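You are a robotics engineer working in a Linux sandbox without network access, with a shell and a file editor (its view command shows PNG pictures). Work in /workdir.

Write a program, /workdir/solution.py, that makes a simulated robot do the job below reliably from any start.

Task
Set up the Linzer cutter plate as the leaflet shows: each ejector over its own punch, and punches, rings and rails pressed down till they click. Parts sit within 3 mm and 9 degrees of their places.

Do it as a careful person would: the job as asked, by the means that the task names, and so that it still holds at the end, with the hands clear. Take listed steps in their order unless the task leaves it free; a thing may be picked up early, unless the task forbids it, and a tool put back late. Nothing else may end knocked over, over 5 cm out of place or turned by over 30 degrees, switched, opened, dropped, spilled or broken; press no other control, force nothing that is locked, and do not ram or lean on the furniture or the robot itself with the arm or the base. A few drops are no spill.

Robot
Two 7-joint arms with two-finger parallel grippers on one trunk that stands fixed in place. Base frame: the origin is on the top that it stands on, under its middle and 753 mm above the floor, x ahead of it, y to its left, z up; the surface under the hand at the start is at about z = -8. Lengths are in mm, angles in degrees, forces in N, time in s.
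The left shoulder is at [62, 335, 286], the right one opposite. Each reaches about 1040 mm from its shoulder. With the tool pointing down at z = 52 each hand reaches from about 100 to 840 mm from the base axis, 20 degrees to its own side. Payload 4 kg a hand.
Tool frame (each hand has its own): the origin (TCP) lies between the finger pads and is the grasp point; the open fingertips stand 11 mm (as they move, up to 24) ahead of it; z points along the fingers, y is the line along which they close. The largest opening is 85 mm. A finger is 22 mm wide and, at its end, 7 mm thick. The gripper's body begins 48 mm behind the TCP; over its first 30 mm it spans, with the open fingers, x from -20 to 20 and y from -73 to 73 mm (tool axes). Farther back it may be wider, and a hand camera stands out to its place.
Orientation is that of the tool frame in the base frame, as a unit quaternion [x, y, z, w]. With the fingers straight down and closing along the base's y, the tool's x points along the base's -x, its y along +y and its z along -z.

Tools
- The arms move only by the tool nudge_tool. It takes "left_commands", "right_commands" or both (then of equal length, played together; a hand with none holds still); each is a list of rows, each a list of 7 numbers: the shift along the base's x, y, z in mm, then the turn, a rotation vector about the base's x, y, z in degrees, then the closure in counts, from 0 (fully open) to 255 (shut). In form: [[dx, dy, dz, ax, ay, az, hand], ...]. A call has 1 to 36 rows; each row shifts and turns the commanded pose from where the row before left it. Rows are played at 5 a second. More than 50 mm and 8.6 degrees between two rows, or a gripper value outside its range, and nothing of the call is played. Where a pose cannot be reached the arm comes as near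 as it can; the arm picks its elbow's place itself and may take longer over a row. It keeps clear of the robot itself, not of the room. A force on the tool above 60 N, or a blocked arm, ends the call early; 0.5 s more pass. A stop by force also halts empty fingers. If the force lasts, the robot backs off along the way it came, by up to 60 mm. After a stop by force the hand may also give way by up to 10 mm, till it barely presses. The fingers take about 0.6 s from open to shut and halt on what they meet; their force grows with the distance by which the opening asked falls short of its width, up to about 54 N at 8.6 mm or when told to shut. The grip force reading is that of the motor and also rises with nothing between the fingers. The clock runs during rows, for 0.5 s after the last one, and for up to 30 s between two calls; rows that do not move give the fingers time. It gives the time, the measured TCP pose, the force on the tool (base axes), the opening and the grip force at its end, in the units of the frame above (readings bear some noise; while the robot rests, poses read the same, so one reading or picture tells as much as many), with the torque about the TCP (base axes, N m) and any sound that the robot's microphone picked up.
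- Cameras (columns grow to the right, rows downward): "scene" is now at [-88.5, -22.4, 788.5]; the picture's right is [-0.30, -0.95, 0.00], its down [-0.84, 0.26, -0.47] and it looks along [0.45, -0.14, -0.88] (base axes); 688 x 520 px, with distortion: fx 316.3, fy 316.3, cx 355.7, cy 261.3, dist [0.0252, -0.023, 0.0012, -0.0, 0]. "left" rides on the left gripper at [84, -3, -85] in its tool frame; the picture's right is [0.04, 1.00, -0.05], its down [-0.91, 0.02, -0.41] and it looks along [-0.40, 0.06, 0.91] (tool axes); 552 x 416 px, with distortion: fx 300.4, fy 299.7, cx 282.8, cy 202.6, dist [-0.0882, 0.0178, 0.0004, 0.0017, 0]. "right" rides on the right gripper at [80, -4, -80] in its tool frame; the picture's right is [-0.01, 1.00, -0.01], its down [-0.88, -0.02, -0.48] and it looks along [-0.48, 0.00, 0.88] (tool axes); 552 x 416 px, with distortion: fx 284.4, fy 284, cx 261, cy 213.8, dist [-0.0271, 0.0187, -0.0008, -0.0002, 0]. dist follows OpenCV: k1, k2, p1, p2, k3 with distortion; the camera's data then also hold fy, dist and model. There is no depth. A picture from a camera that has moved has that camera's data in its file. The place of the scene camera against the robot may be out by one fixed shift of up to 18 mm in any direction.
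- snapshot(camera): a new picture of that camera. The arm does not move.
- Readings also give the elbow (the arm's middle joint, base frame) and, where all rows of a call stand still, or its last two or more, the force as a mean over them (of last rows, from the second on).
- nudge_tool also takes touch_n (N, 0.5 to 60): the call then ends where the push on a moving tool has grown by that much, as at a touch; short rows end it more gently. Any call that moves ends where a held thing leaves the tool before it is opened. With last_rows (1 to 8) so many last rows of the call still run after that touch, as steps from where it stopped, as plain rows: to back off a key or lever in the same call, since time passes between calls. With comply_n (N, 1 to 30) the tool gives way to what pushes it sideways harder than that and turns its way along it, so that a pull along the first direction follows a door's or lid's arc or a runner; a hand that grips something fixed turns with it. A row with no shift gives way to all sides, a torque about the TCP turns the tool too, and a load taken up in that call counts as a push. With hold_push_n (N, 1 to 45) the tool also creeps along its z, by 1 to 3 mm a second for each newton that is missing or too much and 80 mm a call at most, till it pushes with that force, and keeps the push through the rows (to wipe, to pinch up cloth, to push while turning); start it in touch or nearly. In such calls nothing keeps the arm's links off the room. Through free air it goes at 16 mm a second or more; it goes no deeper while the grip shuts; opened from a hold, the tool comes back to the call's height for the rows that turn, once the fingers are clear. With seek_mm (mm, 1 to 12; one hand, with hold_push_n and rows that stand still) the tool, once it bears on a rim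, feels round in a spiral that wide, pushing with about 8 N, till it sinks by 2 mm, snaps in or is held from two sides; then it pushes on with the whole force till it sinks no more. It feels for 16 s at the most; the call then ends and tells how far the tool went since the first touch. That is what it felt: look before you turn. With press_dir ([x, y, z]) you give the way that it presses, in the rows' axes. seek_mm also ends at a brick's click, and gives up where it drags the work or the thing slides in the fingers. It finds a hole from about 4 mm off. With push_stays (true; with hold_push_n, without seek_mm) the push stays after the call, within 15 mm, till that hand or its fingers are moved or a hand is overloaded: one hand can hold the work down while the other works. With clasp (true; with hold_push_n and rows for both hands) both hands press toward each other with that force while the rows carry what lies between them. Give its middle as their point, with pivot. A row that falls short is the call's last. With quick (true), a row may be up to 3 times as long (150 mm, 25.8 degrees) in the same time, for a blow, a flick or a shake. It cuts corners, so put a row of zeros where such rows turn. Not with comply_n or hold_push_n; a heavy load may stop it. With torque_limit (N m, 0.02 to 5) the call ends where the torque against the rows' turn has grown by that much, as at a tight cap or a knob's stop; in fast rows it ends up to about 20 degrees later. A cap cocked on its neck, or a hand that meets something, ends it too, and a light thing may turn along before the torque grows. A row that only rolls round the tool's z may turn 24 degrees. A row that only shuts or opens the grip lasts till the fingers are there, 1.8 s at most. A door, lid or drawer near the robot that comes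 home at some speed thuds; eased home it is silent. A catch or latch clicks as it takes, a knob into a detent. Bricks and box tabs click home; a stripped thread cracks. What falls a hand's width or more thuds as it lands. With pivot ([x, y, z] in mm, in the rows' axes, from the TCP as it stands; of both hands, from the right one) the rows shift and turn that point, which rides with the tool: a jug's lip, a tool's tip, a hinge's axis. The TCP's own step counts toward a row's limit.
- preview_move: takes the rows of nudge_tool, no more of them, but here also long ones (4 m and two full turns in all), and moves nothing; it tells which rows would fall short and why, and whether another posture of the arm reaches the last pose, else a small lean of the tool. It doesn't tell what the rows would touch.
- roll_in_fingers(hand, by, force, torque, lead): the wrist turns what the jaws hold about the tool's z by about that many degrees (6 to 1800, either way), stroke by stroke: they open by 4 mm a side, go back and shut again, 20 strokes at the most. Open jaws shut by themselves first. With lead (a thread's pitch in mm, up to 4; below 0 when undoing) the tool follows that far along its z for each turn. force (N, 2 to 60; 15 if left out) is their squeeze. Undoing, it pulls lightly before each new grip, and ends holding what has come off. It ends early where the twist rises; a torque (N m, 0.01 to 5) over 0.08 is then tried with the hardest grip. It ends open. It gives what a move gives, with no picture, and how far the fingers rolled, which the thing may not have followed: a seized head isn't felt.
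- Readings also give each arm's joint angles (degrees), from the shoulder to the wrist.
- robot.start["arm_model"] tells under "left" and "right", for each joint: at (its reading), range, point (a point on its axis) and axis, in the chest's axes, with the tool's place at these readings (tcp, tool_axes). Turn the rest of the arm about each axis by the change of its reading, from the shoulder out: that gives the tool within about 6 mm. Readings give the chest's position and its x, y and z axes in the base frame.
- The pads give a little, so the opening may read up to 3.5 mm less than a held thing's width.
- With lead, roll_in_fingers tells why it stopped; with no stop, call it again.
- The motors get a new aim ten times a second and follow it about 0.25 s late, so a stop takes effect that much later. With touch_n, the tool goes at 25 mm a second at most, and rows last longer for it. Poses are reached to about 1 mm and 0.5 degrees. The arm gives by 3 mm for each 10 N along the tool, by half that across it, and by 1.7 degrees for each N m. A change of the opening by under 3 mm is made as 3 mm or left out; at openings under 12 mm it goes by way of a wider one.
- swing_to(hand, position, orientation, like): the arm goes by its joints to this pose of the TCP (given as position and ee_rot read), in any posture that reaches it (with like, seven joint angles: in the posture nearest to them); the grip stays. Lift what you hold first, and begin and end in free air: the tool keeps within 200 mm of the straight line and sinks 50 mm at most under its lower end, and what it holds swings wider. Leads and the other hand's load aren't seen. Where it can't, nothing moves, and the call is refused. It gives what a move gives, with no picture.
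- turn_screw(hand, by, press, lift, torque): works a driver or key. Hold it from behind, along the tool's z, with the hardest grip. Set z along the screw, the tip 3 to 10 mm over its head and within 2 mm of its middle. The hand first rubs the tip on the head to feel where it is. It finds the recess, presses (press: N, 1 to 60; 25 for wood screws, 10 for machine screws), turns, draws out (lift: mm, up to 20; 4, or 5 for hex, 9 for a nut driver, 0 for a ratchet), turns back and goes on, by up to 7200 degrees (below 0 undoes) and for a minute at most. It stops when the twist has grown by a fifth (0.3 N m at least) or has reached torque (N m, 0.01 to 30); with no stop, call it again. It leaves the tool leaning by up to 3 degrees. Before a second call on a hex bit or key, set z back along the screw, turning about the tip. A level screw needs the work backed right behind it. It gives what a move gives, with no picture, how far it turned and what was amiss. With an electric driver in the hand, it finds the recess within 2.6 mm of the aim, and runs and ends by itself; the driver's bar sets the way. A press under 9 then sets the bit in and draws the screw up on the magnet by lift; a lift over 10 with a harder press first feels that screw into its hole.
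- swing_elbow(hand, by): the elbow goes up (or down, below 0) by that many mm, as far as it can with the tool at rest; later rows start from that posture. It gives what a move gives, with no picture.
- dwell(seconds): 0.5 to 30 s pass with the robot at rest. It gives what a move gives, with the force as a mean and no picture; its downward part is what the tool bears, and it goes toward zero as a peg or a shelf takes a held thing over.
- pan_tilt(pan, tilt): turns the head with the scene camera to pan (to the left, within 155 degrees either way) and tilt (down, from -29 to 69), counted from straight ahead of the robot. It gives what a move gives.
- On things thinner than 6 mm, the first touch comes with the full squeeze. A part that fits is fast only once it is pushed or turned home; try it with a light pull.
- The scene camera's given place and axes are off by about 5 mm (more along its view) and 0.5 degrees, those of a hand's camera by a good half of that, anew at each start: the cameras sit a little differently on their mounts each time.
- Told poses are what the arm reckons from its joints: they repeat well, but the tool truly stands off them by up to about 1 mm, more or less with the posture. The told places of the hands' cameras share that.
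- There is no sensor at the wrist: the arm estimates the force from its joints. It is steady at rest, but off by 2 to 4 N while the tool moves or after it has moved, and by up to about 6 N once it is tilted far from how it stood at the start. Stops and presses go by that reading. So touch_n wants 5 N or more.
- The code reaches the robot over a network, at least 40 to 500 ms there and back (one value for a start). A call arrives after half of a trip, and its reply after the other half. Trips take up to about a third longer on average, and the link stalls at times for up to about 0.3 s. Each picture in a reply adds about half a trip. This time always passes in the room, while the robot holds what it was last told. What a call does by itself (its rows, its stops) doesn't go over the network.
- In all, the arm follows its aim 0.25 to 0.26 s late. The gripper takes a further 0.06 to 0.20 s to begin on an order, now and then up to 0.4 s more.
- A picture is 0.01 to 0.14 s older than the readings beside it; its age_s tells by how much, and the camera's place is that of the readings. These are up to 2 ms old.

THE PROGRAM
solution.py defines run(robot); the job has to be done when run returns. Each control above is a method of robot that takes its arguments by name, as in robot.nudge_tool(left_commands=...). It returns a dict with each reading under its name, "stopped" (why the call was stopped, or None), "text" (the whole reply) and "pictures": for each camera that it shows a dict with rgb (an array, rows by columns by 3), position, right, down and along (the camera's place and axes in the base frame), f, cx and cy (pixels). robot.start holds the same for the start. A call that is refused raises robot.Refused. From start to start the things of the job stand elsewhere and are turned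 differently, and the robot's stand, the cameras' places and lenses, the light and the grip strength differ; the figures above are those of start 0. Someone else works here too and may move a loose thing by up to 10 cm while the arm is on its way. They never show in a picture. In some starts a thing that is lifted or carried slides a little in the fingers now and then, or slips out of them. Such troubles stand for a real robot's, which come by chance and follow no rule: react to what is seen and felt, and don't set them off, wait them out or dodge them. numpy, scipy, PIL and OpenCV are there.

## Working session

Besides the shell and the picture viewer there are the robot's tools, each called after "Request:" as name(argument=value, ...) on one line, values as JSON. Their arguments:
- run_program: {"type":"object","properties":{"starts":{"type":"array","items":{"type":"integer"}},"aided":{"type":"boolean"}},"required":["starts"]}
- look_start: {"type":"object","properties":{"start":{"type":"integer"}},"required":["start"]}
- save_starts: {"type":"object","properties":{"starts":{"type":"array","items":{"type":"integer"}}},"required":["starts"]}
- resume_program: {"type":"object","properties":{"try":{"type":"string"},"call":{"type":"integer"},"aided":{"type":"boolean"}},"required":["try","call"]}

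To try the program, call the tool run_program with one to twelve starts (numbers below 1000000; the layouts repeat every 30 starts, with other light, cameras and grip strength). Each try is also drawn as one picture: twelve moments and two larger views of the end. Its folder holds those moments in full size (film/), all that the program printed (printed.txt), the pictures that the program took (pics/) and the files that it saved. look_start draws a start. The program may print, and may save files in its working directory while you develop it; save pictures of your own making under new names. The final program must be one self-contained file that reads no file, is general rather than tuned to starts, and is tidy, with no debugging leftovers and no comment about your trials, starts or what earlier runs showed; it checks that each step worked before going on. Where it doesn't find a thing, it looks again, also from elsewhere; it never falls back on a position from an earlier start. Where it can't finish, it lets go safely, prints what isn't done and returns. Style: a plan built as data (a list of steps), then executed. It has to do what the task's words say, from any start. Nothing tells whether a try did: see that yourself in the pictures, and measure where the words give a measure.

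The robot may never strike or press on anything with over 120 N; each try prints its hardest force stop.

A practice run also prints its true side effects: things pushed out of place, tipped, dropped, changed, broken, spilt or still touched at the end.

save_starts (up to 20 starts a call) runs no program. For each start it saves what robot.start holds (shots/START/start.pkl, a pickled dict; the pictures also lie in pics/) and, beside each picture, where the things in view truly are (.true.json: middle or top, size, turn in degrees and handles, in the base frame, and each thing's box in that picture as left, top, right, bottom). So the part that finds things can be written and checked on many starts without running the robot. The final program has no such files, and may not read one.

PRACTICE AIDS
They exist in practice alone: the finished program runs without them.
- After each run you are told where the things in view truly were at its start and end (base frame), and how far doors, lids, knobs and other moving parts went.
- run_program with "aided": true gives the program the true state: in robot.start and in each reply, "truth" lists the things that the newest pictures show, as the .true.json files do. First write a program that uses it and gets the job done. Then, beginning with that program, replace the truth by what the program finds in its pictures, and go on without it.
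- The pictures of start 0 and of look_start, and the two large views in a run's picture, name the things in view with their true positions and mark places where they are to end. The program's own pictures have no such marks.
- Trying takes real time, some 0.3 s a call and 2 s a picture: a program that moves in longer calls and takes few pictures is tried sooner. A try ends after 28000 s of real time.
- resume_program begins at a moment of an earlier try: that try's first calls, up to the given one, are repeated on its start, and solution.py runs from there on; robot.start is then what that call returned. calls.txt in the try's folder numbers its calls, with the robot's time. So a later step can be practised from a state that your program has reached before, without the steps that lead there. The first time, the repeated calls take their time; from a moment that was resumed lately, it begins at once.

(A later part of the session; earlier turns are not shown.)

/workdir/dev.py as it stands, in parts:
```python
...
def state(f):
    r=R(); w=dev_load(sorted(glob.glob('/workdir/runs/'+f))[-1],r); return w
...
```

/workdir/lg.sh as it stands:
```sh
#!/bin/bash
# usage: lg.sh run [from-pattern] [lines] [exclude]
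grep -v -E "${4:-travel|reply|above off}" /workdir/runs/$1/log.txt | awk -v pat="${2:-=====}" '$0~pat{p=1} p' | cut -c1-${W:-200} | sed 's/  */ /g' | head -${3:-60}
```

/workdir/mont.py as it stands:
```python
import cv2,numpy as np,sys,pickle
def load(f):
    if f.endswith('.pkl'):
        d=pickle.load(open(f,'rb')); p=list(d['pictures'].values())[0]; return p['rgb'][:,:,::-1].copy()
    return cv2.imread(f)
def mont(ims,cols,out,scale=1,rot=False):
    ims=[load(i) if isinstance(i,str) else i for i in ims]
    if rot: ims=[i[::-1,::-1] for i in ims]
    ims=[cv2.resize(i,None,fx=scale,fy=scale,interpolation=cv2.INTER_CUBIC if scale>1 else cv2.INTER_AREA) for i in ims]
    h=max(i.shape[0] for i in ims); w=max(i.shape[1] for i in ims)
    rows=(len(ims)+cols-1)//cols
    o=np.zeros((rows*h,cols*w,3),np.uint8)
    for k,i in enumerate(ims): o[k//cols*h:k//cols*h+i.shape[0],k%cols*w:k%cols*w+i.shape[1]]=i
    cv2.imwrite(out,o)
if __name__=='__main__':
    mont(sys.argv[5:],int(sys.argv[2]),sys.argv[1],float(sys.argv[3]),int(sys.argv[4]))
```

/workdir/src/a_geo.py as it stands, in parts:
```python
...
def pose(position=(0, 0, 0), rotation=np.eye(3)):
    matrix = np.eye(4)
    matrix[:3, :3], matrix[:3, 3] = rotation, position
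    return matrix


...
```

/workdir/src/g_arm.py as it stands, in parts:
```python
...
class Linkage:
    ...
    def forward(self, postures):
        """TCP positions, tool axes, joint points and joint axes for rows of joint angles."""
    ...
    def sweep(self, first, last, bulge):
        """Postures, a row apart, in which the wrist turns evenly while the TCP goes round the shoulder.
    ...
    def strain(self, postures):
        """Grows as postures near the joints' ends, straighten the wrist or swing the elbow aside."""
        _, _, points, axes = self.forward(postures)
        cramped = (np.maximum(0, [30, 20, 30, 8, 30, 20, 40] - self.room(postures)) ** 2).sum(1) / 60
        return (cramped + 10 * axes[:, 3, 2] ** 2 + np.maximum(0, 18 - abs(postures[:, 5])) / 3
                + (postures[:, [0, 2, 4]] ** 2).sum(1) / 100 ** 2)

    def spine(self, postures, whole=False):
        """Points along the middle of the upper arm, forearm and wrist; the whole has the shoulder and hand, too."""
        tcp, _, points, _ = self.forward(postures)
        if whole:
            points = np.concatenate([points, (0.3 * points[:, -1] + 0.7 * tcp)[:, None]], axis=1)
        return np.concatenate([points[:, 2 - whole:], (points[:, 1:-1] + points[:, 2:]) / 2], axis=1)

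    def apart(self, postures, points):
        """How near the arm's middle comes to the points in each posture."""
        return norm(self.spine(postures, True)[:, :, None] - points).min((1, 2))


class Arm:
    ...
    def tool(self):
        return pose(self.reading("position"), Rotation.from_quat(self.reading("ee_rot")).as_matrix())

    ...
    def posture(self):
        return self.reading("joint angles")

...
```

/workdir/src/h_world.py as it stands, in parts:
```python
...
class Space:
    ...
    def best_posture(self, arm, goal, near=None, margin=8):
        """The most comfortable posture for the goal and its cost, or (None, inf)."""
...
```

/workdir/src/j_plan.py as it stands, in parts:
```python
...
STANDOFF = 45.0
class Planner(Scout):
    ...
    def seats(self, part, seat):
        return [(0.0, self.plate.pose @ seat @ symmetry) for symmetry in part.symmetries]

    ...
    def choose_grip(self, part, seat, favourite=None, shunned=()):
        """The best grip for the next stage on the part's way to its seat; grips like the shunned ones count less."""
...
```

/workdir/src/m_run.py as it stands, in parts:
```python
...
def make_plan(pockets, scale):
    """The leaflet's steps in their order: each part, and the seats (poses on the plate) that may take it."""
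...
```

```bash
cd /workdir && cat src/c_parts.py
```

```text
# --------------------------------------------------------------------------- the kit and the gripper

# Proportions of the kit for a plate 240 mm long; its true scale is measured.
DECK, BOSS, PITCH, PIN_X, PIN_Y, TALL, RECESS = 14.0, 5.0, 74.3, 85.4, 58.3, 29.0, 4.2
HALF_HEART = np.array([[11.25, 0.7], [12.5, 4.5], [11.4, 8.5], [8.35, 11.05], [4.1, 10.95]])
FIGURES = {  # core outline, the punch's margin around it, turns that map it onto itself
    "star": (polar(np.tile([12.45, 6.4], 5), 90 + 36 * np.arange(10)), 1.0, 5),
    "heart": (np.vstack([[0, -12.05], HALF_HEART, [0, 7.25], HALF_HEART[::-1] * [-1, 1]]), 0.0, 1),
    "diamond": (np.array([[9.7, 0], [0, 13.55], [-9.7, 0], [0, -13.55]]), 0.65, 2),
}
KIT = [(kind, name) for kind in ("punch", "ejector") for name in FIGURES] + [("ring", "")] * 3 + [("rail", "")] * 2


def figure(name, play=0.0):
    core, margin, _ = FIGURES[name]
    return widened(core, margin + play)


def flutes(radius, corners):
    a = np.arange(corners) * 360 / corners
    return polar(radius + 0.52 * np.cos(np.radians(12 * a)) - 0.09 * np.cos(np.radians(24 * a)), a)


def scaled(walls, scale, spacing):
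    return Shape([(o * scale, low * scale, high * scale, *rest) for o, low, high, *rest in walls], spacing)


def plate_shape(scale, pockets=(), spacing=3.0):
    walls = [(rectangle(239.1, 139.2), 0, DECK, False, False)]
    for x in (-PITCH, 0, PITCH):
        walls.append((circle(21.9) + [x, 0], DECK, DECK + BOSS - 0.3, False, True))
    for x, name in zip((-PITCH, 0, PITCH), pockets):
        walls.append((figure(name, 1.1 if name == "diamond" else 0.75) + [x, 0], DECK, DECK + BOSS - 0.3, True, True))
    for centre in rectangle(2 * PIN_X, 2 * PIN_Y):
        walls.append((circle(3, 10) + centre, DECK, DECK + 11.5, False, True))
    return scaled(walls, scale, spacing)


def part_shape(kind, name, scale, spacing):
    if kind == "punch":
        return scaled([(figure(name), 0, TALL, False, False)], scale, spacing)
    if kind == "ejector":
        return scaled([(circle(21.35), 0.4, 14.8, False, False),
                       (figure(name, 1.3 if name == "diamond" else 0.95), 0.4, 14.8, True, False)], scale, spacing)
    if kind == "rail":
        holes = [(circle(4.0, 8) + [x, 0], 0.3, TALL - 0.3, True, False) for x in (-PIN_X, PIN_X)]
        return scaled([(rectangle(220.6, 18), 0.3, TALL - 0.3, False, False)] + holes, scale, 2 * spacing)
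    corners = 72 if spacing < 3 else 36
    ring = scaled([(flutes(23.55, corners), 0, TALL, False, False),
                   (flutes(23.5, corners), 0, TALL, True, False)], scale, 1.3 * spacing)
    below_bevel = (ring.wall == 0) & (ring.points[:, 2] < ring.height - 1)
    ring.points[below_bevel, :2] *= 1.045
    ring.outline, ring.corners = ring.outline * 1.045, ring.corners * [1.045, 1.045, 1]
    ring.extents[:, :-2] *= 1.045
    return ring


def slab(length, width, height, spacing=8.0):
    return Shape([(rectangle(length, width), 0, height, False, False)], spacing)


def fingertip(gap):
    """How far the fingertips stand ahead of the TCP at this opening."""
    return np.sqrt(57.5 ** 2 - (gap / 2 - 5.6) ** 2) - 33.0


def closure_for(gap):
    return float(np.interp(gap, [0, 11.2, 21.6, 31.7, 41.6, 52.1, 85], [252, 220, 190, 160, 130, 100, 0]))


def finger_boxes(gap):
    """The fingers and their links as boxes (low corner, high corner) in the tool frame."""
    tip, half = fingertip(gap), gap / 2
    boxes = np.array([[[-11, half, tip - 15], [11, half + 7.5, tip]],
                      [[-11, half, tip - 38], [11, half + 15, tip - 15]],
                      [[-14, half, tip - 44], [14, half + 24, tip - 38]],
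                      [[-20, half, tip - 62], [20, half + 32, tip - 44]],
                      [[-20, 0, -95], [20, 58 + 0.4 * half, tip - 59]]])
    return np.concatenate([boxes, np.sort(boxes * [1, -1, 1], axis=1)])


def box_skin(box, spacing):
    points = grid(*[np.linspace(a, b, int((b - a) / spacing) + 2) for a, b in np.transpose(box)])
    return points[(np.isclose(points, box[0]) | np.isclose(points, box[1])).any(1)]


BODY_BOXES = [[[-38, -38, -145], [38, 38, -70]],    # palm
              [[38, -28, -122], [112, 28, -72]],    # hand camera
              [[-46, -50, -205], [80, 50, -145]]]   # wrist


def pad_model(gap):
    """The two finger pads as a shape, and its pose in the tool frame."""
    arc = polar(5.3, np.linspace(0, 90, 5)) + [5.7, -5.3]
    outline = np.vstack([[11, -35], arc, arc[::-1] * [-1, 1], [-11, -35]])
    pads = Shape([(outline, gap / 2, gap / 2 + 6.4, False, False),
                  (outline, -gap / 2 - 6.4, -gap / 2, False, False)], 1.0)
    x, y, z = pads.points.T
    rubber = (x > 10.99) & (abs(z) < gap / 2 + 0.01)
    z[rubber] += 1.15 * np.sign(z[rubber])
    pads.length[y < -33] = 0
    return pads, pose(Z * fingertip(gap), turn(90 * X))


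@lru_cache(maxsize=None)
def gripper_skin(gap):
    """Points on the gripper's surface in the tool frame, for an opening in whole mm."""
    spacings = [5, 8, 14, 18, 30] * 2 + [35] * 3
    points = np.vstack([box_skin(box, s) for box, s in zip([*finger_boxes(gap), *np.array(BODY_BOXES)], spacings)])
    pads, tips = pad_model(gap)
    rounded, limit = apply(tips, pads.points[pads.along[:, 2] == 0]), fingertip(gap) - 3
    return np.vstack([points[points[:, 2] < limit], rounded[rounded[:, 2] > limit]])


class Thing:
    """A body on the table; its pose is None while its place is unknown."""

    def __init__(self, name, shape, at=None):
        self.name, self.shape, self.pose = name, shape, at

    @property
    def middle(self):
        return apply(self.pose, self.shape.middle)


class Part(Thing):
    """A part of the kit. `entry` is how far above its seat it first meets its guide."""

    def __init__(self, kind, figure_name, scale):
        super().__init__(f"{figure_name} {kind}".strip(), part_shape(kind, figure_name, scale, 2.0))
        self.kind, self.figure, self.seated = kind, figure_name, False
        self.moves = self.mishaps = 0
        self.sketch = part_shape(kind, figure_name, scale, 4.5)
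        self.entry = scale * {"punch": BOSS, "ejector": TALL - BOSS, "ring": BOSS + 15, "rail": 14}[kind]
        self.fold = FIGURES[figure_name][2] if figure_name else {"ring": 12, "rail": 2}[kind]
        self.flip = turned(np.eye(4), turn(180 * Y), self.shape.corners.mean(0) * Z)
        self.symmetries = [pose(rotation=turn(Z * 360 * k / self.fold)) for k in range(self.fold)]

    @property
    def tilt(self):
        return angle_between(self.pose[:3, 2], Z)

    def flats(self):
        """The directions across it in which flat pads hold it steady."""
        hull = self.shape.outline[ConvexHull(self.shape.outline).vertices]
        lengths = norm(np.roll(hull, -1, 0) - hull)
        angles = heading(side_normals(hull)[lengths > 0.4 * lengths.max()].T)
        return [np.r_[way, 0] for way in polar(1, np.unique((angles % 180).round(1) % 180))]

    def squeeze(self, across):
        """Its width in this direction, and the middle between the places where the pads would touch."""
        reach = self.shape.corners @ across
        ends = [self.shape.corners[abs(reach - end) < 0.2] for end in (reach.min(), reach.max())]
        along = np.cross(across, Z)
        spans = np.sort([[(end @ along).min(), (end @ along).max()] for end in ends], axis=None)
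        middle = self.shape.middle + along * spans[1:3].mean()
        return np.ptp(reach), middle + across * ((reach.min() + reach.max()) / 2 - middle @ across)

    def attitudes(self):
        """The ways it may lie on a level top."""
        if self.kind == "rail":
            return [turn(Z * a) @ turn(X * roll) for a, roll in grid(range(0, 180, 2), [0, 90])]
        spins = turn(np.outer(np.arange(0, 360 / self.fold, 15), Z))
        lying = [turn(Z * a) @ turn(X * 90) @ spin for a in range(0, 180, 15) for spin in spins]
        return [*spins, *(lying if self.kind == "punch" else [])]
```

```bash
cd /workdir && cat dev.py; ./lg.sh 018_start61 "call 675" 14 reply | cut -c1-260; ls runs/018_start61 | head -30 | tr '\n' ' '
```

```text
import os
os.environ['OMP_NUM_THREADS']=os.environ['OPENBLAS_NUM_THREADS']='1'
OFFLINE=1
import pickle,glob,sys,time
for _f in sorted(glob.glob('/workdir/src/*.py')): exec(compile(open(_f).read(),_f,'exec'))
from mont import mont
np.set_printoptions(precision=2,suppress=True,linewidth=170)
def draw(view,items,centre=None,half=60,scale=4):
    im=view.rgb[:,:,::-1].copy(); im[view.free==0]=im[view.free==0]//2+np.uint8([40,0,0])
    o=np.zeros(2)
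    if centre is not None:
        o=view.project(np.array(centre,float)).round()-half
        im=cv2.warpAffine(im,np.c_[np.eye(2),-o],(2*half,2*half))
    im=cv2.resize(im,None,fx=scale,fy=scale,interpolation=cv2.INTER_CUBIC)
    for k,(sh,at) in enumerate(items):
        i,px,n,l=view.edges(sh,at)
        for p in ((px-o+.5)*scale-.5).round().astype(int):
            if abs(p).max()<1e4: cv2.circle(im,(int(p[0]),int(p[1])),1 if scale>2 else 0,[(0,255,0),(255,0,255),(0,255,255),(255,255,0)][k%4],-1)
    return im
def qpose(p,q): return pose(p,Rotation.from_quat(q).as_matrix())
import json
class R: pass
def load(run,cls=None):
    L=pickle.load(open(glob.glob(f'/workdir/runs/{run}/log.pkl')[-1],'rb')); r=R(); r.start=L['start']; w=globals().get('Fitter',Planner)(r)
    A={a.side:a for a in w.arms}
    vs=[View(v['pic'],A[v['hand']].mount,v['tool'],v['gap']) for v in L['views']]
    for v,d in zip(vs,L['views']): v.hand=d['hand']; v.tag=d['tag']
    return w,vs,L
def truth(s):
    out={}
    for f in glob.glob(f'/workdir/shots/{s}/pics/*.true.json'):
        for t in json.load(open(f))['things']: out[(t['name'],tuple(t['centre']))]=t
    return list(out.values())
def state(f):
    r=R(); w=dev_load(sorted(glob.glob('/workdir/runs/'+f))[-1],r); return w
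def views_of(run):
    L=pickle.load(open(glob.glob(f'/workdir/runs/{run}/log.pkl')[-1],'rb')); M=dict(zip(('left','right'),L['mounts']))
    class Lazy:
        def __getitem__(s,k): v=L['views'][k]; return View(v['pic'],M[v['hand']],v['tool'],v['gap'])
    return Lazy(),L
[1466 v99] ===== rail on a pair of pins call 675
[1473 v99] grip rail tilt 94 hand over left cost 2.6 w 28.6 open 42.6 z [-0.06 0.02 -1. ] x [-0.28 -0.96 -0. ] goal None
[1475 v99] travel right [ 183.13 -668.29 219.91] 3 [-70. 13. 0. 109. -0. 58. 0.] [24. 1. 29. 1. -7. 0. 8.] 0.0
[1477 v99] travel left [ 273.37 -333.01 125.51] 11 [ 71. 68. -0. 23. -2. 91. -55.] [ 4. -0. 22. 1. -20. 1. 4.] 1.0
[1479 v100] blocked left [ 273. -333. 126.] [ 266. -367. 126.] [ 75. 68. 22. 23. -22. 92. -50.] [ 70. 72. -31. 17. -150. -90. -17.] ('limbs', False, 22, 'margin', 14, [40, 40, 40, 40, 40
[1479 v100] detour
[1482 v100] travel left [390. 120. 230.52] 16 [ 32. 16. 0. 103. -0. 61. -16.] [22. 1. 29. 1. -9. 1. 10.] 2.0
[1483 v100] blocked left [390. 120. 231.] [ 266. -367. 126.] [ 54. 17. 29. 103. -9. 62. -6.] [ 70. 72. -31. 17. -150. -90. -17.] ('limbs', False, 22, 'margin', 14, [40, 40, 40, 40, 40, 4
[1483 v100] detour
[1487 v100] travel left [390. 120. 230.52] 18 [ 64. 18. 41. 104. -13. 63. -136.] [ 14. 6. 22. 0. -10. 4. 11.] 3.0
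[1487 v100] blocked left [390. 120. 231.] [ 266. -367. 126.] [ 77. 24. 63. 104. -23. 66. -126.] [ 70. 72. -31. 17. -150. -90. -17.] ('limbs', False, 22, 'margin', 14, [40, 40, 40, 40
[1487 v100] TROUBLE the left hand has no clear way
[1487 v100] grip rail tilt 94 hand over left cost 2.6 w 28.6 open 42.6 z [-0.06 0.02 -1. ] x [-0.28 -0.96 -0. ] goal None
[1487 v100] blocked left [390. 120. 231.] [ 266. -367. 126.] [ 77. 24. 63. 104. -23. 66. -126.] [ 70. 72. -31. 17. -150. -90. -17.] ('limbs', False, 22, 'margin', 14, [40, 40, 40, 40
calls.txt film film.png log.pkl log.txt pics printed.txt solution.py state0053.pkl state0092.pkl state0240.pkl state0302.pkl state0334.pkl state0366.pkl state0429.pkl state0473.pkl state0570.pkl state0617.pkl state0675.pkl state0723.pkl state0725.pkl 
```

```bash
cd /workdir && cat src/i_scout.py
```

```text
# --------------------------------------------------------------------------- finding things

BEVEL = 0.7  # rounded edges make a slab look this much lower than it is
HOLLOW = 0.075  # unevenness of shading between that of a flat end face and that of a hollow one


def strongest(matches):
    return max(matches, key=lambda match: match.evidence)


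def stretched(at, percent):
    return at @ np.diag([*(1 + np.ones(3) * percent / 100), 1])


class Scout(Space):
    """Finds the things on the table in the cameras' pictures."""

    def watch(self, arm, target, distance, bearing, slant):
        """Takes a picture of the target from a comfortable viewpoint near the one asked for."""
        options = grid([0, 20, -20, 45, -45, 80, -80, 120, -120, 180], [0, 15, -15, 30], [0, 40, 90])
        least, viewpoint = 70.0, None
        for cost, (swing, lean, back) in sorted(zip(abs(options) @ [0.2, 0.3, 0.16], options.tolist())):
            if cost + 5 > least:
                break
            goal = arm.looking_at(target, distance + back, bearing + swing, slant + lean)
            if self.hand_clearance(arm, goal) > 15:
                cost += self.best_posture(arm, goal)[1]
                if cost < least:
                    least, viewpoint = cost, goal
        if viewpoint is None:
            raise Trouble(f"the {arm.side} camera cannot get a view of the place")
        self.travel(arm, viewpoint)
        return arm.look().without([arm.load] if arm.held else [])

    def search_plate(self, views, centres, reach, step, scales, turns):
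        """The best match of the plate, and its scale."""
        shapes, found, matches = [plate_shape(scale, spacing=12) for scale in scales], [], []
        for centre in centres:
            guesses = [(shape, pose([*centre, self.floor], turn(Z * a))) for shape in shapes for a in turns]
            found += scan(guesses, views, reach, step)[:3]
        for _, shape, at in sorted(found, key=lambda entry: -entry[0])[:6]:
            values = adjust(lambda v: with_views(shape, views, stretched(varied(shape, at, v), v[6])),
                            [10, 10, 0.1, 0.01, 0.01, 5, 3], [4, 3, 2, 1.5])
            scale = shape.height / DECK * (1 + values[6] / 100)
            matches.append(Match(plate_shape(scale), views, varied(shape, at, values)))
        return strongest(matches)

    def find_plate_and_leaflet(self):
        for pan in (0, 25, -25, None):
            view = View(self.robot.snapshot(camera="scene")["pictures"]["scene"], np.eye(4))
            match = self.search_plate([view], grid([370], range(-450, 451, 300)), 160, 5,
                                      (0.93, 1.0, 1.07), range(-180, 0, 5))
            if match.share > 0.65:
                break
            if pan is None:
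                raise Trouble("the plate is nowhere to be seen")
            self.robot.pan_tilt(pan=pan, tilt=62)
        self.plate, self.scale = Thing("plate", match.shape, match.pose), match.shape.height / DECK
        self.find_leaflet(view)

    def find_leaflet(self, view):
        """Finds the leaflet by its foot, where wood gives way to white paper behind the plate."""
        blue = np.log(cv2.GaussianBlur(view.rgb[..., 2].astype(np.float32), (0, 0), 0.7) + 10)
        band = grid(range(-200, 201, 10), [-8, -4, 4, 8], [0])
        feet = [self.plate.pose @ pose([x, y, 0], turn(Z * a))
                for x, y, a in grid(range(-100, 101, 20), range(80, 260, 3), range(-24, 25, 2))]
        tones = lookup(blue, view.project(np.array([apply(foot, band) for foot in feet]))).reshape(len(feet), -1, 4)
        steps = np.clip(tones[..., 2:].min(2) - tones[..., :2].max(2), 0, 0.5).sum(1)
        self.leaflet = Thing("leaflet", slab(470, 350, 6), feet[steps.argmax()] @ pose(rotation=turn(54 * X)) @ pose(175 * Y))

    def calibrate(self, arm, views):
        """Fits the hand camera's mount, the plate's pose and the kit's scale to pictures of plate and fingers."""
        shape, turns = self.plate.shape, heading(self.plate.pose[:3, 0]) + np.arange(-4, 5, 2)
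        start = self.search_plate(views, [self.plate.middle[:2]], 40, 4, [self.scale], turns).pose
        pads, tips = pad_model(views[0].gap)
        fingers = [(pads, view.unmasked(), view.tool @ tips) for view in views[::2]]

        def sightings(values, more):
            undo = inverse(pose(values[7:10], turn(values[10:])))
            seen = with_views(shape, views, stretched(varied(shape, start, values), values[6])) + more
            return [(body, view, view.pose @ undo @ inverse(view.pose) @ at) for body, view, at in seen]

        for more, reaches in (([], (12, 9, 6, 4, 3, 2)), (fingers, (4, 3, 2, 1.5, 1.5))):
            values = adjust(lambda v: sightings(v, more), [9, 9, 9, 0.01, 0.01, 3, 3, 4, 4, 4, 1, 1, 1], reaches)
            arm.mount[:] = arm.mount @ pose(values[7:10], turn(values[10:]))
            start, self.scale = varied(shape, start, values), self.scale * (1 + values[6] / 100)
            shape = plate_shape(self.scale)
            log("calib", arm.side, start[:3, 3], round(self.scale, 4), arm.mount[:3, 3], turn_vector(arm.mount[:3, :3]), round(Match(shape, views, start).share, 2))  # DEV
        if Match(shape, views, start).share < 0.5:
            raise Trouble(f"the {arm.side} camera does not show the plate where it should be")
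        self.leaflet.pose = start @ inverse(self.plate.pose) @ self.leaflet.pose
        self.plate.shape, self.plate.pose, self.floor = shape, start, start[2, 3] + BEVEL

    def check_plate(self, views):
        """Refines the plate's pose from close pictures. Tells whether they show it there."""
        views = [view.without(self.things([self.plate, *self.boards])) for view in views]
        at = fit(self.plate.shape, views, self.plate.pose, (2, 2, 0.7, 0.01, 0.01, 0.7), (9, 6, 4, 2, 1.5))
        match = Match(self.plate.shape, views, at)
        log("plate", round(match.share, 2), round(match.length), match.middle - self.plate.middle, turn_vector(at[:3, :3] @ self.plate.pose[:3, :3].T)[2].round(2))  # DEV
        keep(what="plate", name="plate", pose=at, count=1)  # DEV
        if match.share > 0.6:
            self.move_plate(at)
        return match.share > 0.6

    def move_plate(self, at):
        for part in self.parts:
            if part.seated:
                part.pose = at @ inverse(self.plate.pose) @ part.pose
        self.plate.pose = at

    def find_plate_again(self, arm):
        before, home = self.plate.pose, heading(arm.linkage.shoulder - self.plate.middle)
        views = [self.watch(arm, self.plate.middle, 280, home + swing, 15) for swing in (130, 230)]
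        turns = heading(before[:3, 0]) + np.arange(-45, 46, 3)
        self.move_plate(self.search_plate(views, [before[:2, 3]], 130, 4, [self.scale], turns).pose)
        if not self.check_plate(views):
            self.move_plate(before)
            if not self.check_plate(views):
                raise Trouble("the plate is nowhere to be seen")

    def sweep_side(self, arm, slant):
        """Overlapping pictures of the table, from the plate out to the arm's own side."""
        targets = grid([335], self.plate.middle[1] + np.arange(40, 521, 120) * arm.outward, [self.floor])
        return [self.watch(arm, target, 310, 90 * arm.outward, slant) for target in targets]

    def look_round(self):
        """Photographs the table on either side of the plate, and calibrates both hand cameras on the way."""
        views, scales = [], []
        for arm in self.arms[::-1]:
            home = heading(arm.linkage.shoulder - self.plate.middle)
            own = [self.watch(arm, self.plate.middle, distance, home + swing * arm.outward, slant)
                   for distance, swing, slant in ((200, 130, 25), (260, 50, 15))]
            own += self.sweep_side(arm, 0)
            self.calibrate(arm, own)
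            views, scales = views + own, scales + [self.scale]
        self.scale = np.mean(scales)
        return views

    def find_board(self, views, side):
        def board(width, spacing=8.0):
            return slab(width, width, 0.047 * width, spacing)

        centre, matches = self.plate.pose @ pose([300 * side, -30, 0]), []
        shapes = [board(width, 14) for width in range(225, 300, 8)]
        guesses = [(shape, centre @ pose(rotation=turn(Z * a))) for shape in shapes for a in np.arange(-45, 45, 2.5)]
        for _, shape, at in scan(guesses, views, 130, 5)[:6]:
            values = adjust(lambda v: with_views(shape, views, stretched(varied(shape, at, v), v[6])),
                            [8, 8, 0.5, 0.01, 0.01, 3, 3], [6, 4, 3, 2, 1.5])
            width = np.ptp(shape.outline) * (1 + values[6] / 100)
            matches.append(Match(board(width), views, varied(shape, at, values)))
        best = strongest(matches)
        return [Thing("board", best.shape, shifted(best.pose, BEVEL * Z))] if best.share > 0.45 else []

    def resting_poses(self, part, spot, reach):
        """How the part might lie near the spot: on the table, on a board or leaning on a board's edge."""
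        supports, on_table = [], True
        for board in (self.plate, *self.boards):
            local = apply(inverse(board.pose), [*spot, 0])[:2]
            beyond, side = max(zip(abs(local) - board.shape.outline[0], (0, 1)))
            on_table &= beyond > -reach
            if beyond < reach:
                supports.append((board.pose[2, 3] + board.shape.height, np.eye(3)))
            if -reach < beyond < reach + 15 and part.kind != "rail":
                hinge = np.cross(Z, board.pose[:3, side]) * np.sign(local[side])
                supports += [(self.floor, turn(hinge * lean)) for lean in (15, 28)]
        poses = []
        for level, lean in supports + [(self.floor, np.eye(3))] * int(on_table):
            for attitude in part.attitudes():
                at = pose(rotation=lean @ attitude) @ pose(-part.shape.middle)
                poses.append(shifted(at, [*spot, level - apply(at, part.shape.corners)[:, 2].min()]))
        return poses

    def best_match(self, part, views, spot, reach, step, *hints):
        views = [view for view in views if view.covers([*spot, self.floor + 20], part.shape.radius + reach)]
        guesses = [(part.sketch, at) for at in self.resting_poses(part, spot, reach)]
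        starts = [*hints, *(at for _, _, at in scan(guesses, views, reach, step)[:8 if hints else 5])]
        return strongest(Match(part.shape, views, fit(part.shape, views, at)) for at in starts)

    def busy_map(self, views, centre, reaches):
        """A grid of spots on the table, and how busy the pictures are there, known things aside."""
        axes = [np.arange(c - r, c + r, 4.0) for c, r in zip(centre, reaches)]
        spots = grid(*axes, [self.floor + 20])
        total, count, flats = 0.0, 0.3, [self.plate, *self.boards]
        for view in views:
            seen = view.shows(view.project(spots)) & (norm(spots - view.eye) < 420)
            total, count = total + seen * view.without(self.things(), flats).busyness(spots), count + seen
        shape = [len(axis) for axis in axes]
        return spots[:, :2].reshape(*shape, 2), (total / count).reshape(shape)

    def find_parts(self, parts, views, centre, reaches):
        """Looks for the parts within the given reaches (along x and y) of the centre; sets the poses of those found."""
        for kind in ("rail", "ejector", "ring", "punch"):
            wanted = [part for part in parts if part.kind == kind]
            if not wanted:
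                continue
            if kind == "rail":
                tiles = [np.linspace(c - r + 75, c + r - 75, int(np.ceil(r / 75))) for c, r in zip(centre, reaches)]
                places, reach, step = grid(*tiles), 80, 4
            else:
                spots, busy = self.busy_map(views, centre, reaches)
                peaks = ndimage.gaussian_filter(busy, 2) - ndimage.percentile_filter(busy, 25, 25)
                tops = (peaks == ndimage.maximum_filter(peaks, 7)) & (peaks > 0.012)
                places, reach, step = spots[tops][np.argsort(-peaks[tops])][:8 if kind == "punch" else 20], 28, 2
            self.assign(wanted, views, list(places), reach, step)

    def assign(self, wanted, views, places, reach, step):
        """Gives each part the best match among the places, the surest first."""
        matches, stale = {}, range(len(places))
        while wanted:
            clear = [view.without(self.things(self.boards), [self.plate]) for view in views]
            for part in {part.name: part for part in wanted}.values():
                for k in stale:
                    matches[part.name, k] = self.best_match(part, clear, places[k], reach, step)
            options = [(match, part) for part in wanted for (name, _), match in matches.items() if name == part.name]
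            match, part = max(options, key=lambda option: option[0].merit, default=(None, None))
            log("assign", part.name, match.middle.round(), round(match.share, 2), round(match.merit, 1), [(round(m.share, 2), round(m.merit, 1)) for m in sorted([m for m, p in options if norm(m.middle - match.middle) > 20], key=lambda m: -m.merit)[:len(wanted) == 1]]) if match else 0  # DEV
            if not match or match.share < 0.5:
                return
            part.pose, wanted = match.pose, [other for other in wanted if other is not part]
            stale = {k for (_, k), other in matches.items()
                     if part.shape.distance(apply(inverse(part.pose) @ other.pose, other.shape.points)).min() < 2}

    def survey(self):
        """Finds the plate, the boards and every part."""
        self.find_plate_and_leaflet()
        views = self.look_round()
        orders = {order: Match(plate_shape(self.scale, order), views, self.plate.pose) for order in permutations(FIGURES)}
        self.pockets = max(orders, key=lambda order: orders[order].evidence)
        self.plate.shape = orders[self.pockets].shape
        self.boards = self.find_board(views, -1) + self.find_board(views, 1)
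        self.clutter = [Thing("unsurveyed table", slab(400, 500, 90, 100), pose([335, self.plate.middle[1] - 770, self.floor]))]
        self.parts = [Part(kind, name, self.scale) for kind, name in KIT]
        self.find_parts(self.parts, views, [335, self.plate.middle[1]], [240, 540])

    def hollowness(self, part, views, at):
        """How unevenly shaded the upper end face of a punch in this pose is; None if no picture shows it."""
        face = widened(figure(part.figure), -1.5) * self.scale
        points = np.array([[*p, part.shape.height] for p in grid(*[np.arange(-15, 15, 0.5)] * 2)
                           if cv2.pointPolygonTest(face.astype(np.float32), p, False) > 0])
        spreads = []
        for view in views:
            pixels = view.project(apply(at, points))
            if 12 < angle_between(view.eye - at[:3, 3], at[:3, 2]) < 66 and view.shows(pixels).mean() > 0.9:
                tones = np.log(lookup(view.rgb.mean(2).astype(np.float32), pixels) + 10)
                trend = points @ np.linalg.lstsq(points, tones, rcond=None)[0]
                spreads.append(np.std(tones - trend))
        return np.mean(spreads) if spreads else None

    def tell_ends(self, part, views):
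        """Turns the part's pose so that its z points to its top: for a punch, that is the hollow cutting end."""
        if part.kind == "punch":
            ends = [self.hollowness(part, views, at) for at in (part.pose, part.pose @ part.flip)]
            log("ends", part.name, round(part.tilt), ends)  # DEV
            top, bottom = (HOLLOW if end is None else end for end in ends)
            flipped = bottom > top
        else:
            flipped = part.tilt > 90
        if flipped:
            part.pose = part.pose @ part.flip

    def inspect(self, arm, part, bearing):
        """Takes close pictures of the part and refines its pose. Gives the pictures, or None if it is gone."""
        target, distance, sides = part.middle, 160, [(bearing + 110, 30), (bearing - 70, 30)]
        if part.kind == "rail" or 50 < part.tilt < 130:
            across = np.cross(part.pose[:3, 0], Z) if part.kind == "rail" else part.pose[:3, 2]
            distance, slant = (200, 22) if part.kind == "rail" else (160, 42)
            sides = [(heading(way), slant) for way in sorted((across, -across), key=lambda w: w[:2] @ polar(1, bearing))]
        views = [self.watch(arm, target, distance, *side) for side in sides]
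        others = self.things([part, *self.boards])
        views = [view.without(others, [self.plate]) for view in views]
        rivals = [other for other in self.parts if other.kind == part.kind and other.name != part.name and not other.seated]
        matches = {one: self.best_match(one, views, target[:2], 14, 1.5, part.pose) for one in (part, *rivals)}
        best = max(matches, key=lambda one: matches[one].merit * (1.1 if one is part else 1))
        log("inspect", part.name, arm.side, {one.name: (round(m.share, 2), round(m.merit, 2)) for one, m in matches.items()}, "moved", matches[best].middle - target, [round(Match(best.shape, [v], matches[best].pose).share, 2) for v in views])  # DEV
        keep(what="inspect", name=best.name, pose=matches[best].pose, count=2)  # DEV
        if matches[best].share < 0.45:
            return None
        part.pose, best.pose = best.pose, matches[best].pose
        self.tell_ends(best, views)
        if best is not part:
            raise Trouble(f"what seemed the {part.name} is the {best.name}")
        return views

    def search_again(self, part, last_seen):
        """Looks for a part that is not where it was: first round that place, then all over the table."""
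        part.pose = None
        if last_seen is not None:
            arm = self.nearest_arm(last_seen)
            centre = np.r_[last_seen[:2], self.floor]
            home = heading(arm.linkage.shoulder - centre)
            views = [self.watch(arm, centre, 270, home + swing, 18) for swing in (60, 180, 300)]
            self.find_parts([part], views, centre[:2], [150, 150])
        if part.pose is None:
            views = [view for arm in self.arms for view in self.sweep_side(arm, 15)]
            self.find_parts([part], views, [335, self.plate.middle[1]], [280, 600])
        if part.pose is None:
            raise Trouble(f"the {part.name} is nowhere to be seen")

    def nearest_arm(self, point):
        return min(self.arms, key=lambda arm: abs(norm((point - arm.linkage.shoulder)[:2]) - 400))
```

```bash
cd /workdir && cat > x1.py <<'E'
exec(open('dev.py').read())
log=lambda *a: print(*a)
w=state('018_start61/state0723*'); L,R_=w.arms
print(L.posture,R_.posture,R_.tool[:3,3])
p=[p for p in w.parts if not p.seated][0]; seat=make_plan(w.pockets,w.scale)[-1].seats[1]
g=w.choose_grip(p,seat)
goal=g.tool@pose(-STANDOFF*Z); q,c=w.best_posture(L,goal,L.posture); print(goal[:3,3],q,c)
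q=np.array([70,72,-31,17,-150,-90,-17.]); sp=R_.linkage.spine(R_.posture[None],True)[0]
print(L.linkage.apart(q[None],sp),L.linkage.apart(q[None],w.parked[R_]), L.linkage.strain(q[None]))
s=L.linkage.sweep(L.posture,q,0); print(L.linkage.apart(s,sp).round()); print(s[::3].round()); print(sp.round()); print(L.linkage.forward(q[None])[1])
E
python3 x1.py
```

```text
[  69.8   73.   -35.3   16.4 -145.5  -90.6  -17.8] [-46.4  13.4  28.9 110.   -7.4  58.3   8.4] [ 183.5 -668.4  219.8]
grip rail tilt 90 hand over left cost 1.0 w 28.6 open 42.6 z [ 0.01 -0.   -1.  ] x [-0.28 -0.96 -0.  ] goal None
[ 296.38 -286.62   82.62] [69.04 59.78 -0.   49.84  0.32 70.24 37.18] 2.263807348350267
[182.07] [182.07] [5.65]
[183. 182.]
[[  70.   73.  -35.   16. -146.  -91.  -18.]]
[[  56. -334.  286.]
 [  85. -373.  491.]
 [ 125. -407.  695.]
 [ 166. -579.  585.]
 [ 184. -668.  529.]
 [ 184. -668.  362.]
 [ 184. -669.  262.]
 [  71. -354.  388.]
 [ 105. -390.  593.]
 [ 146. -493.  640.]
 [ 175. -624.  557.]
 [ 184. -668.  446.]
 [ 184. -668.  312.]]
[[[-0.47  0.88  0.02]
  [ 0.88  0.47 -0.05]
  [-0.06 -0.01 -1.  ]]]
```

```bash
cd /workdir && tail -22 runs/018_start61/log.txt | grep -v blocked | cut -c1-230 | sed 's/  */ /g'; sed -i 's/^s=L.linkage.sweep(L.posture/s=L.linkage.sweep(np.array([77,24,63,104,-23,66,-126.])/' x1.py; python3 x1.py | sed -n 5,20p
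```

```text
[1533 v104] grip rail tilt 90 hand over left cost 1.0 w 28.6 open 42.6 z [ 0.01 -0. -1. ] x [-0.28 -0.96 -0. ] goal None
[1534 v104] travel left [ 266.58 -367.41 126.29] 2 [ 70. 73. -31. 17. -150. -90. -17.] [-0. 0. -4. -0. 4. -0. -1.] 0.0
[1536 v105] detour
[1536 v105] TROUBLE the left hand has no clear way
[1536 v105] grip rail tilt 90 hand over left cost 1.0 w 28.6 open 42.6 z [ 0.01 -0. -1. ] x [-0.28 -0.96 -0. ] goal None
[1536 v105] detour
[1537 v105] TROUBLE the left hand has no clear way
[1537 v105] grip rail tilt 90 hand over left cost 1.0 w 28.6 open 42.6 z [ 0.01 -0. -1. ] x [-0.28 -0.96 -0. ] goal None
[1537 v105] detour
[1537 v105] TROUBLE the left hand has no clear way
[1537 v105] grip rail tilt 90 hand over left cost 1.0 w 28.6 open 42.6 z [ 0.01 -0. -1. ] x [-0.28 -0.96 -0. ] goal None
[1538 v105] detour
[1538 v105] TROUBLE the left hand has no clear way
[1546 v105] travel left [371.77 510. 215. ] 35 [-30. 13. 0. 110. -0. 57. 0.] [13. -0. 16. 1. -4. -0. 4.] 1.0
[547. 562. 555. 546. 537. 526. 515. 504. 491. 478. 462. 446. 427. 407. 387. 362. 337. 312. 286. 257. 228. 199. 171. 147. 129. 122. 128. 140. 158. 182.]
[[  77.   24.   63.  104.  -23.   66. -126.]
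 [  74.   18.   58.  113.  -36.   50. -115.]
 [  74.   17.   50.  120.  -49.   34. -103.]
 [  74.   18.   39.  123.  -62.   18.  -92.]
 [  76.   22.   28.  122.  -76.    1.  -81.]
 [  78.   28.   17.  117.  -89.  -15.  -70.]
 [  77.   35.    5.  106. -102.  -31.  -58.]
 [  75.   42.   -7.   90. -115.  -47.  -47.]
 [  73.   51.  -16.   68. -128.  -63.  -36.]
 [  70.   63.  -25.   39. -141.  -79.  -25.]]
[[  56. -334.  286.]
 [  85. -373.  491.]
 [ 125. -407.  695.]
 [ 166. -579.  585.]
 [ 184. -668.  529.]
```

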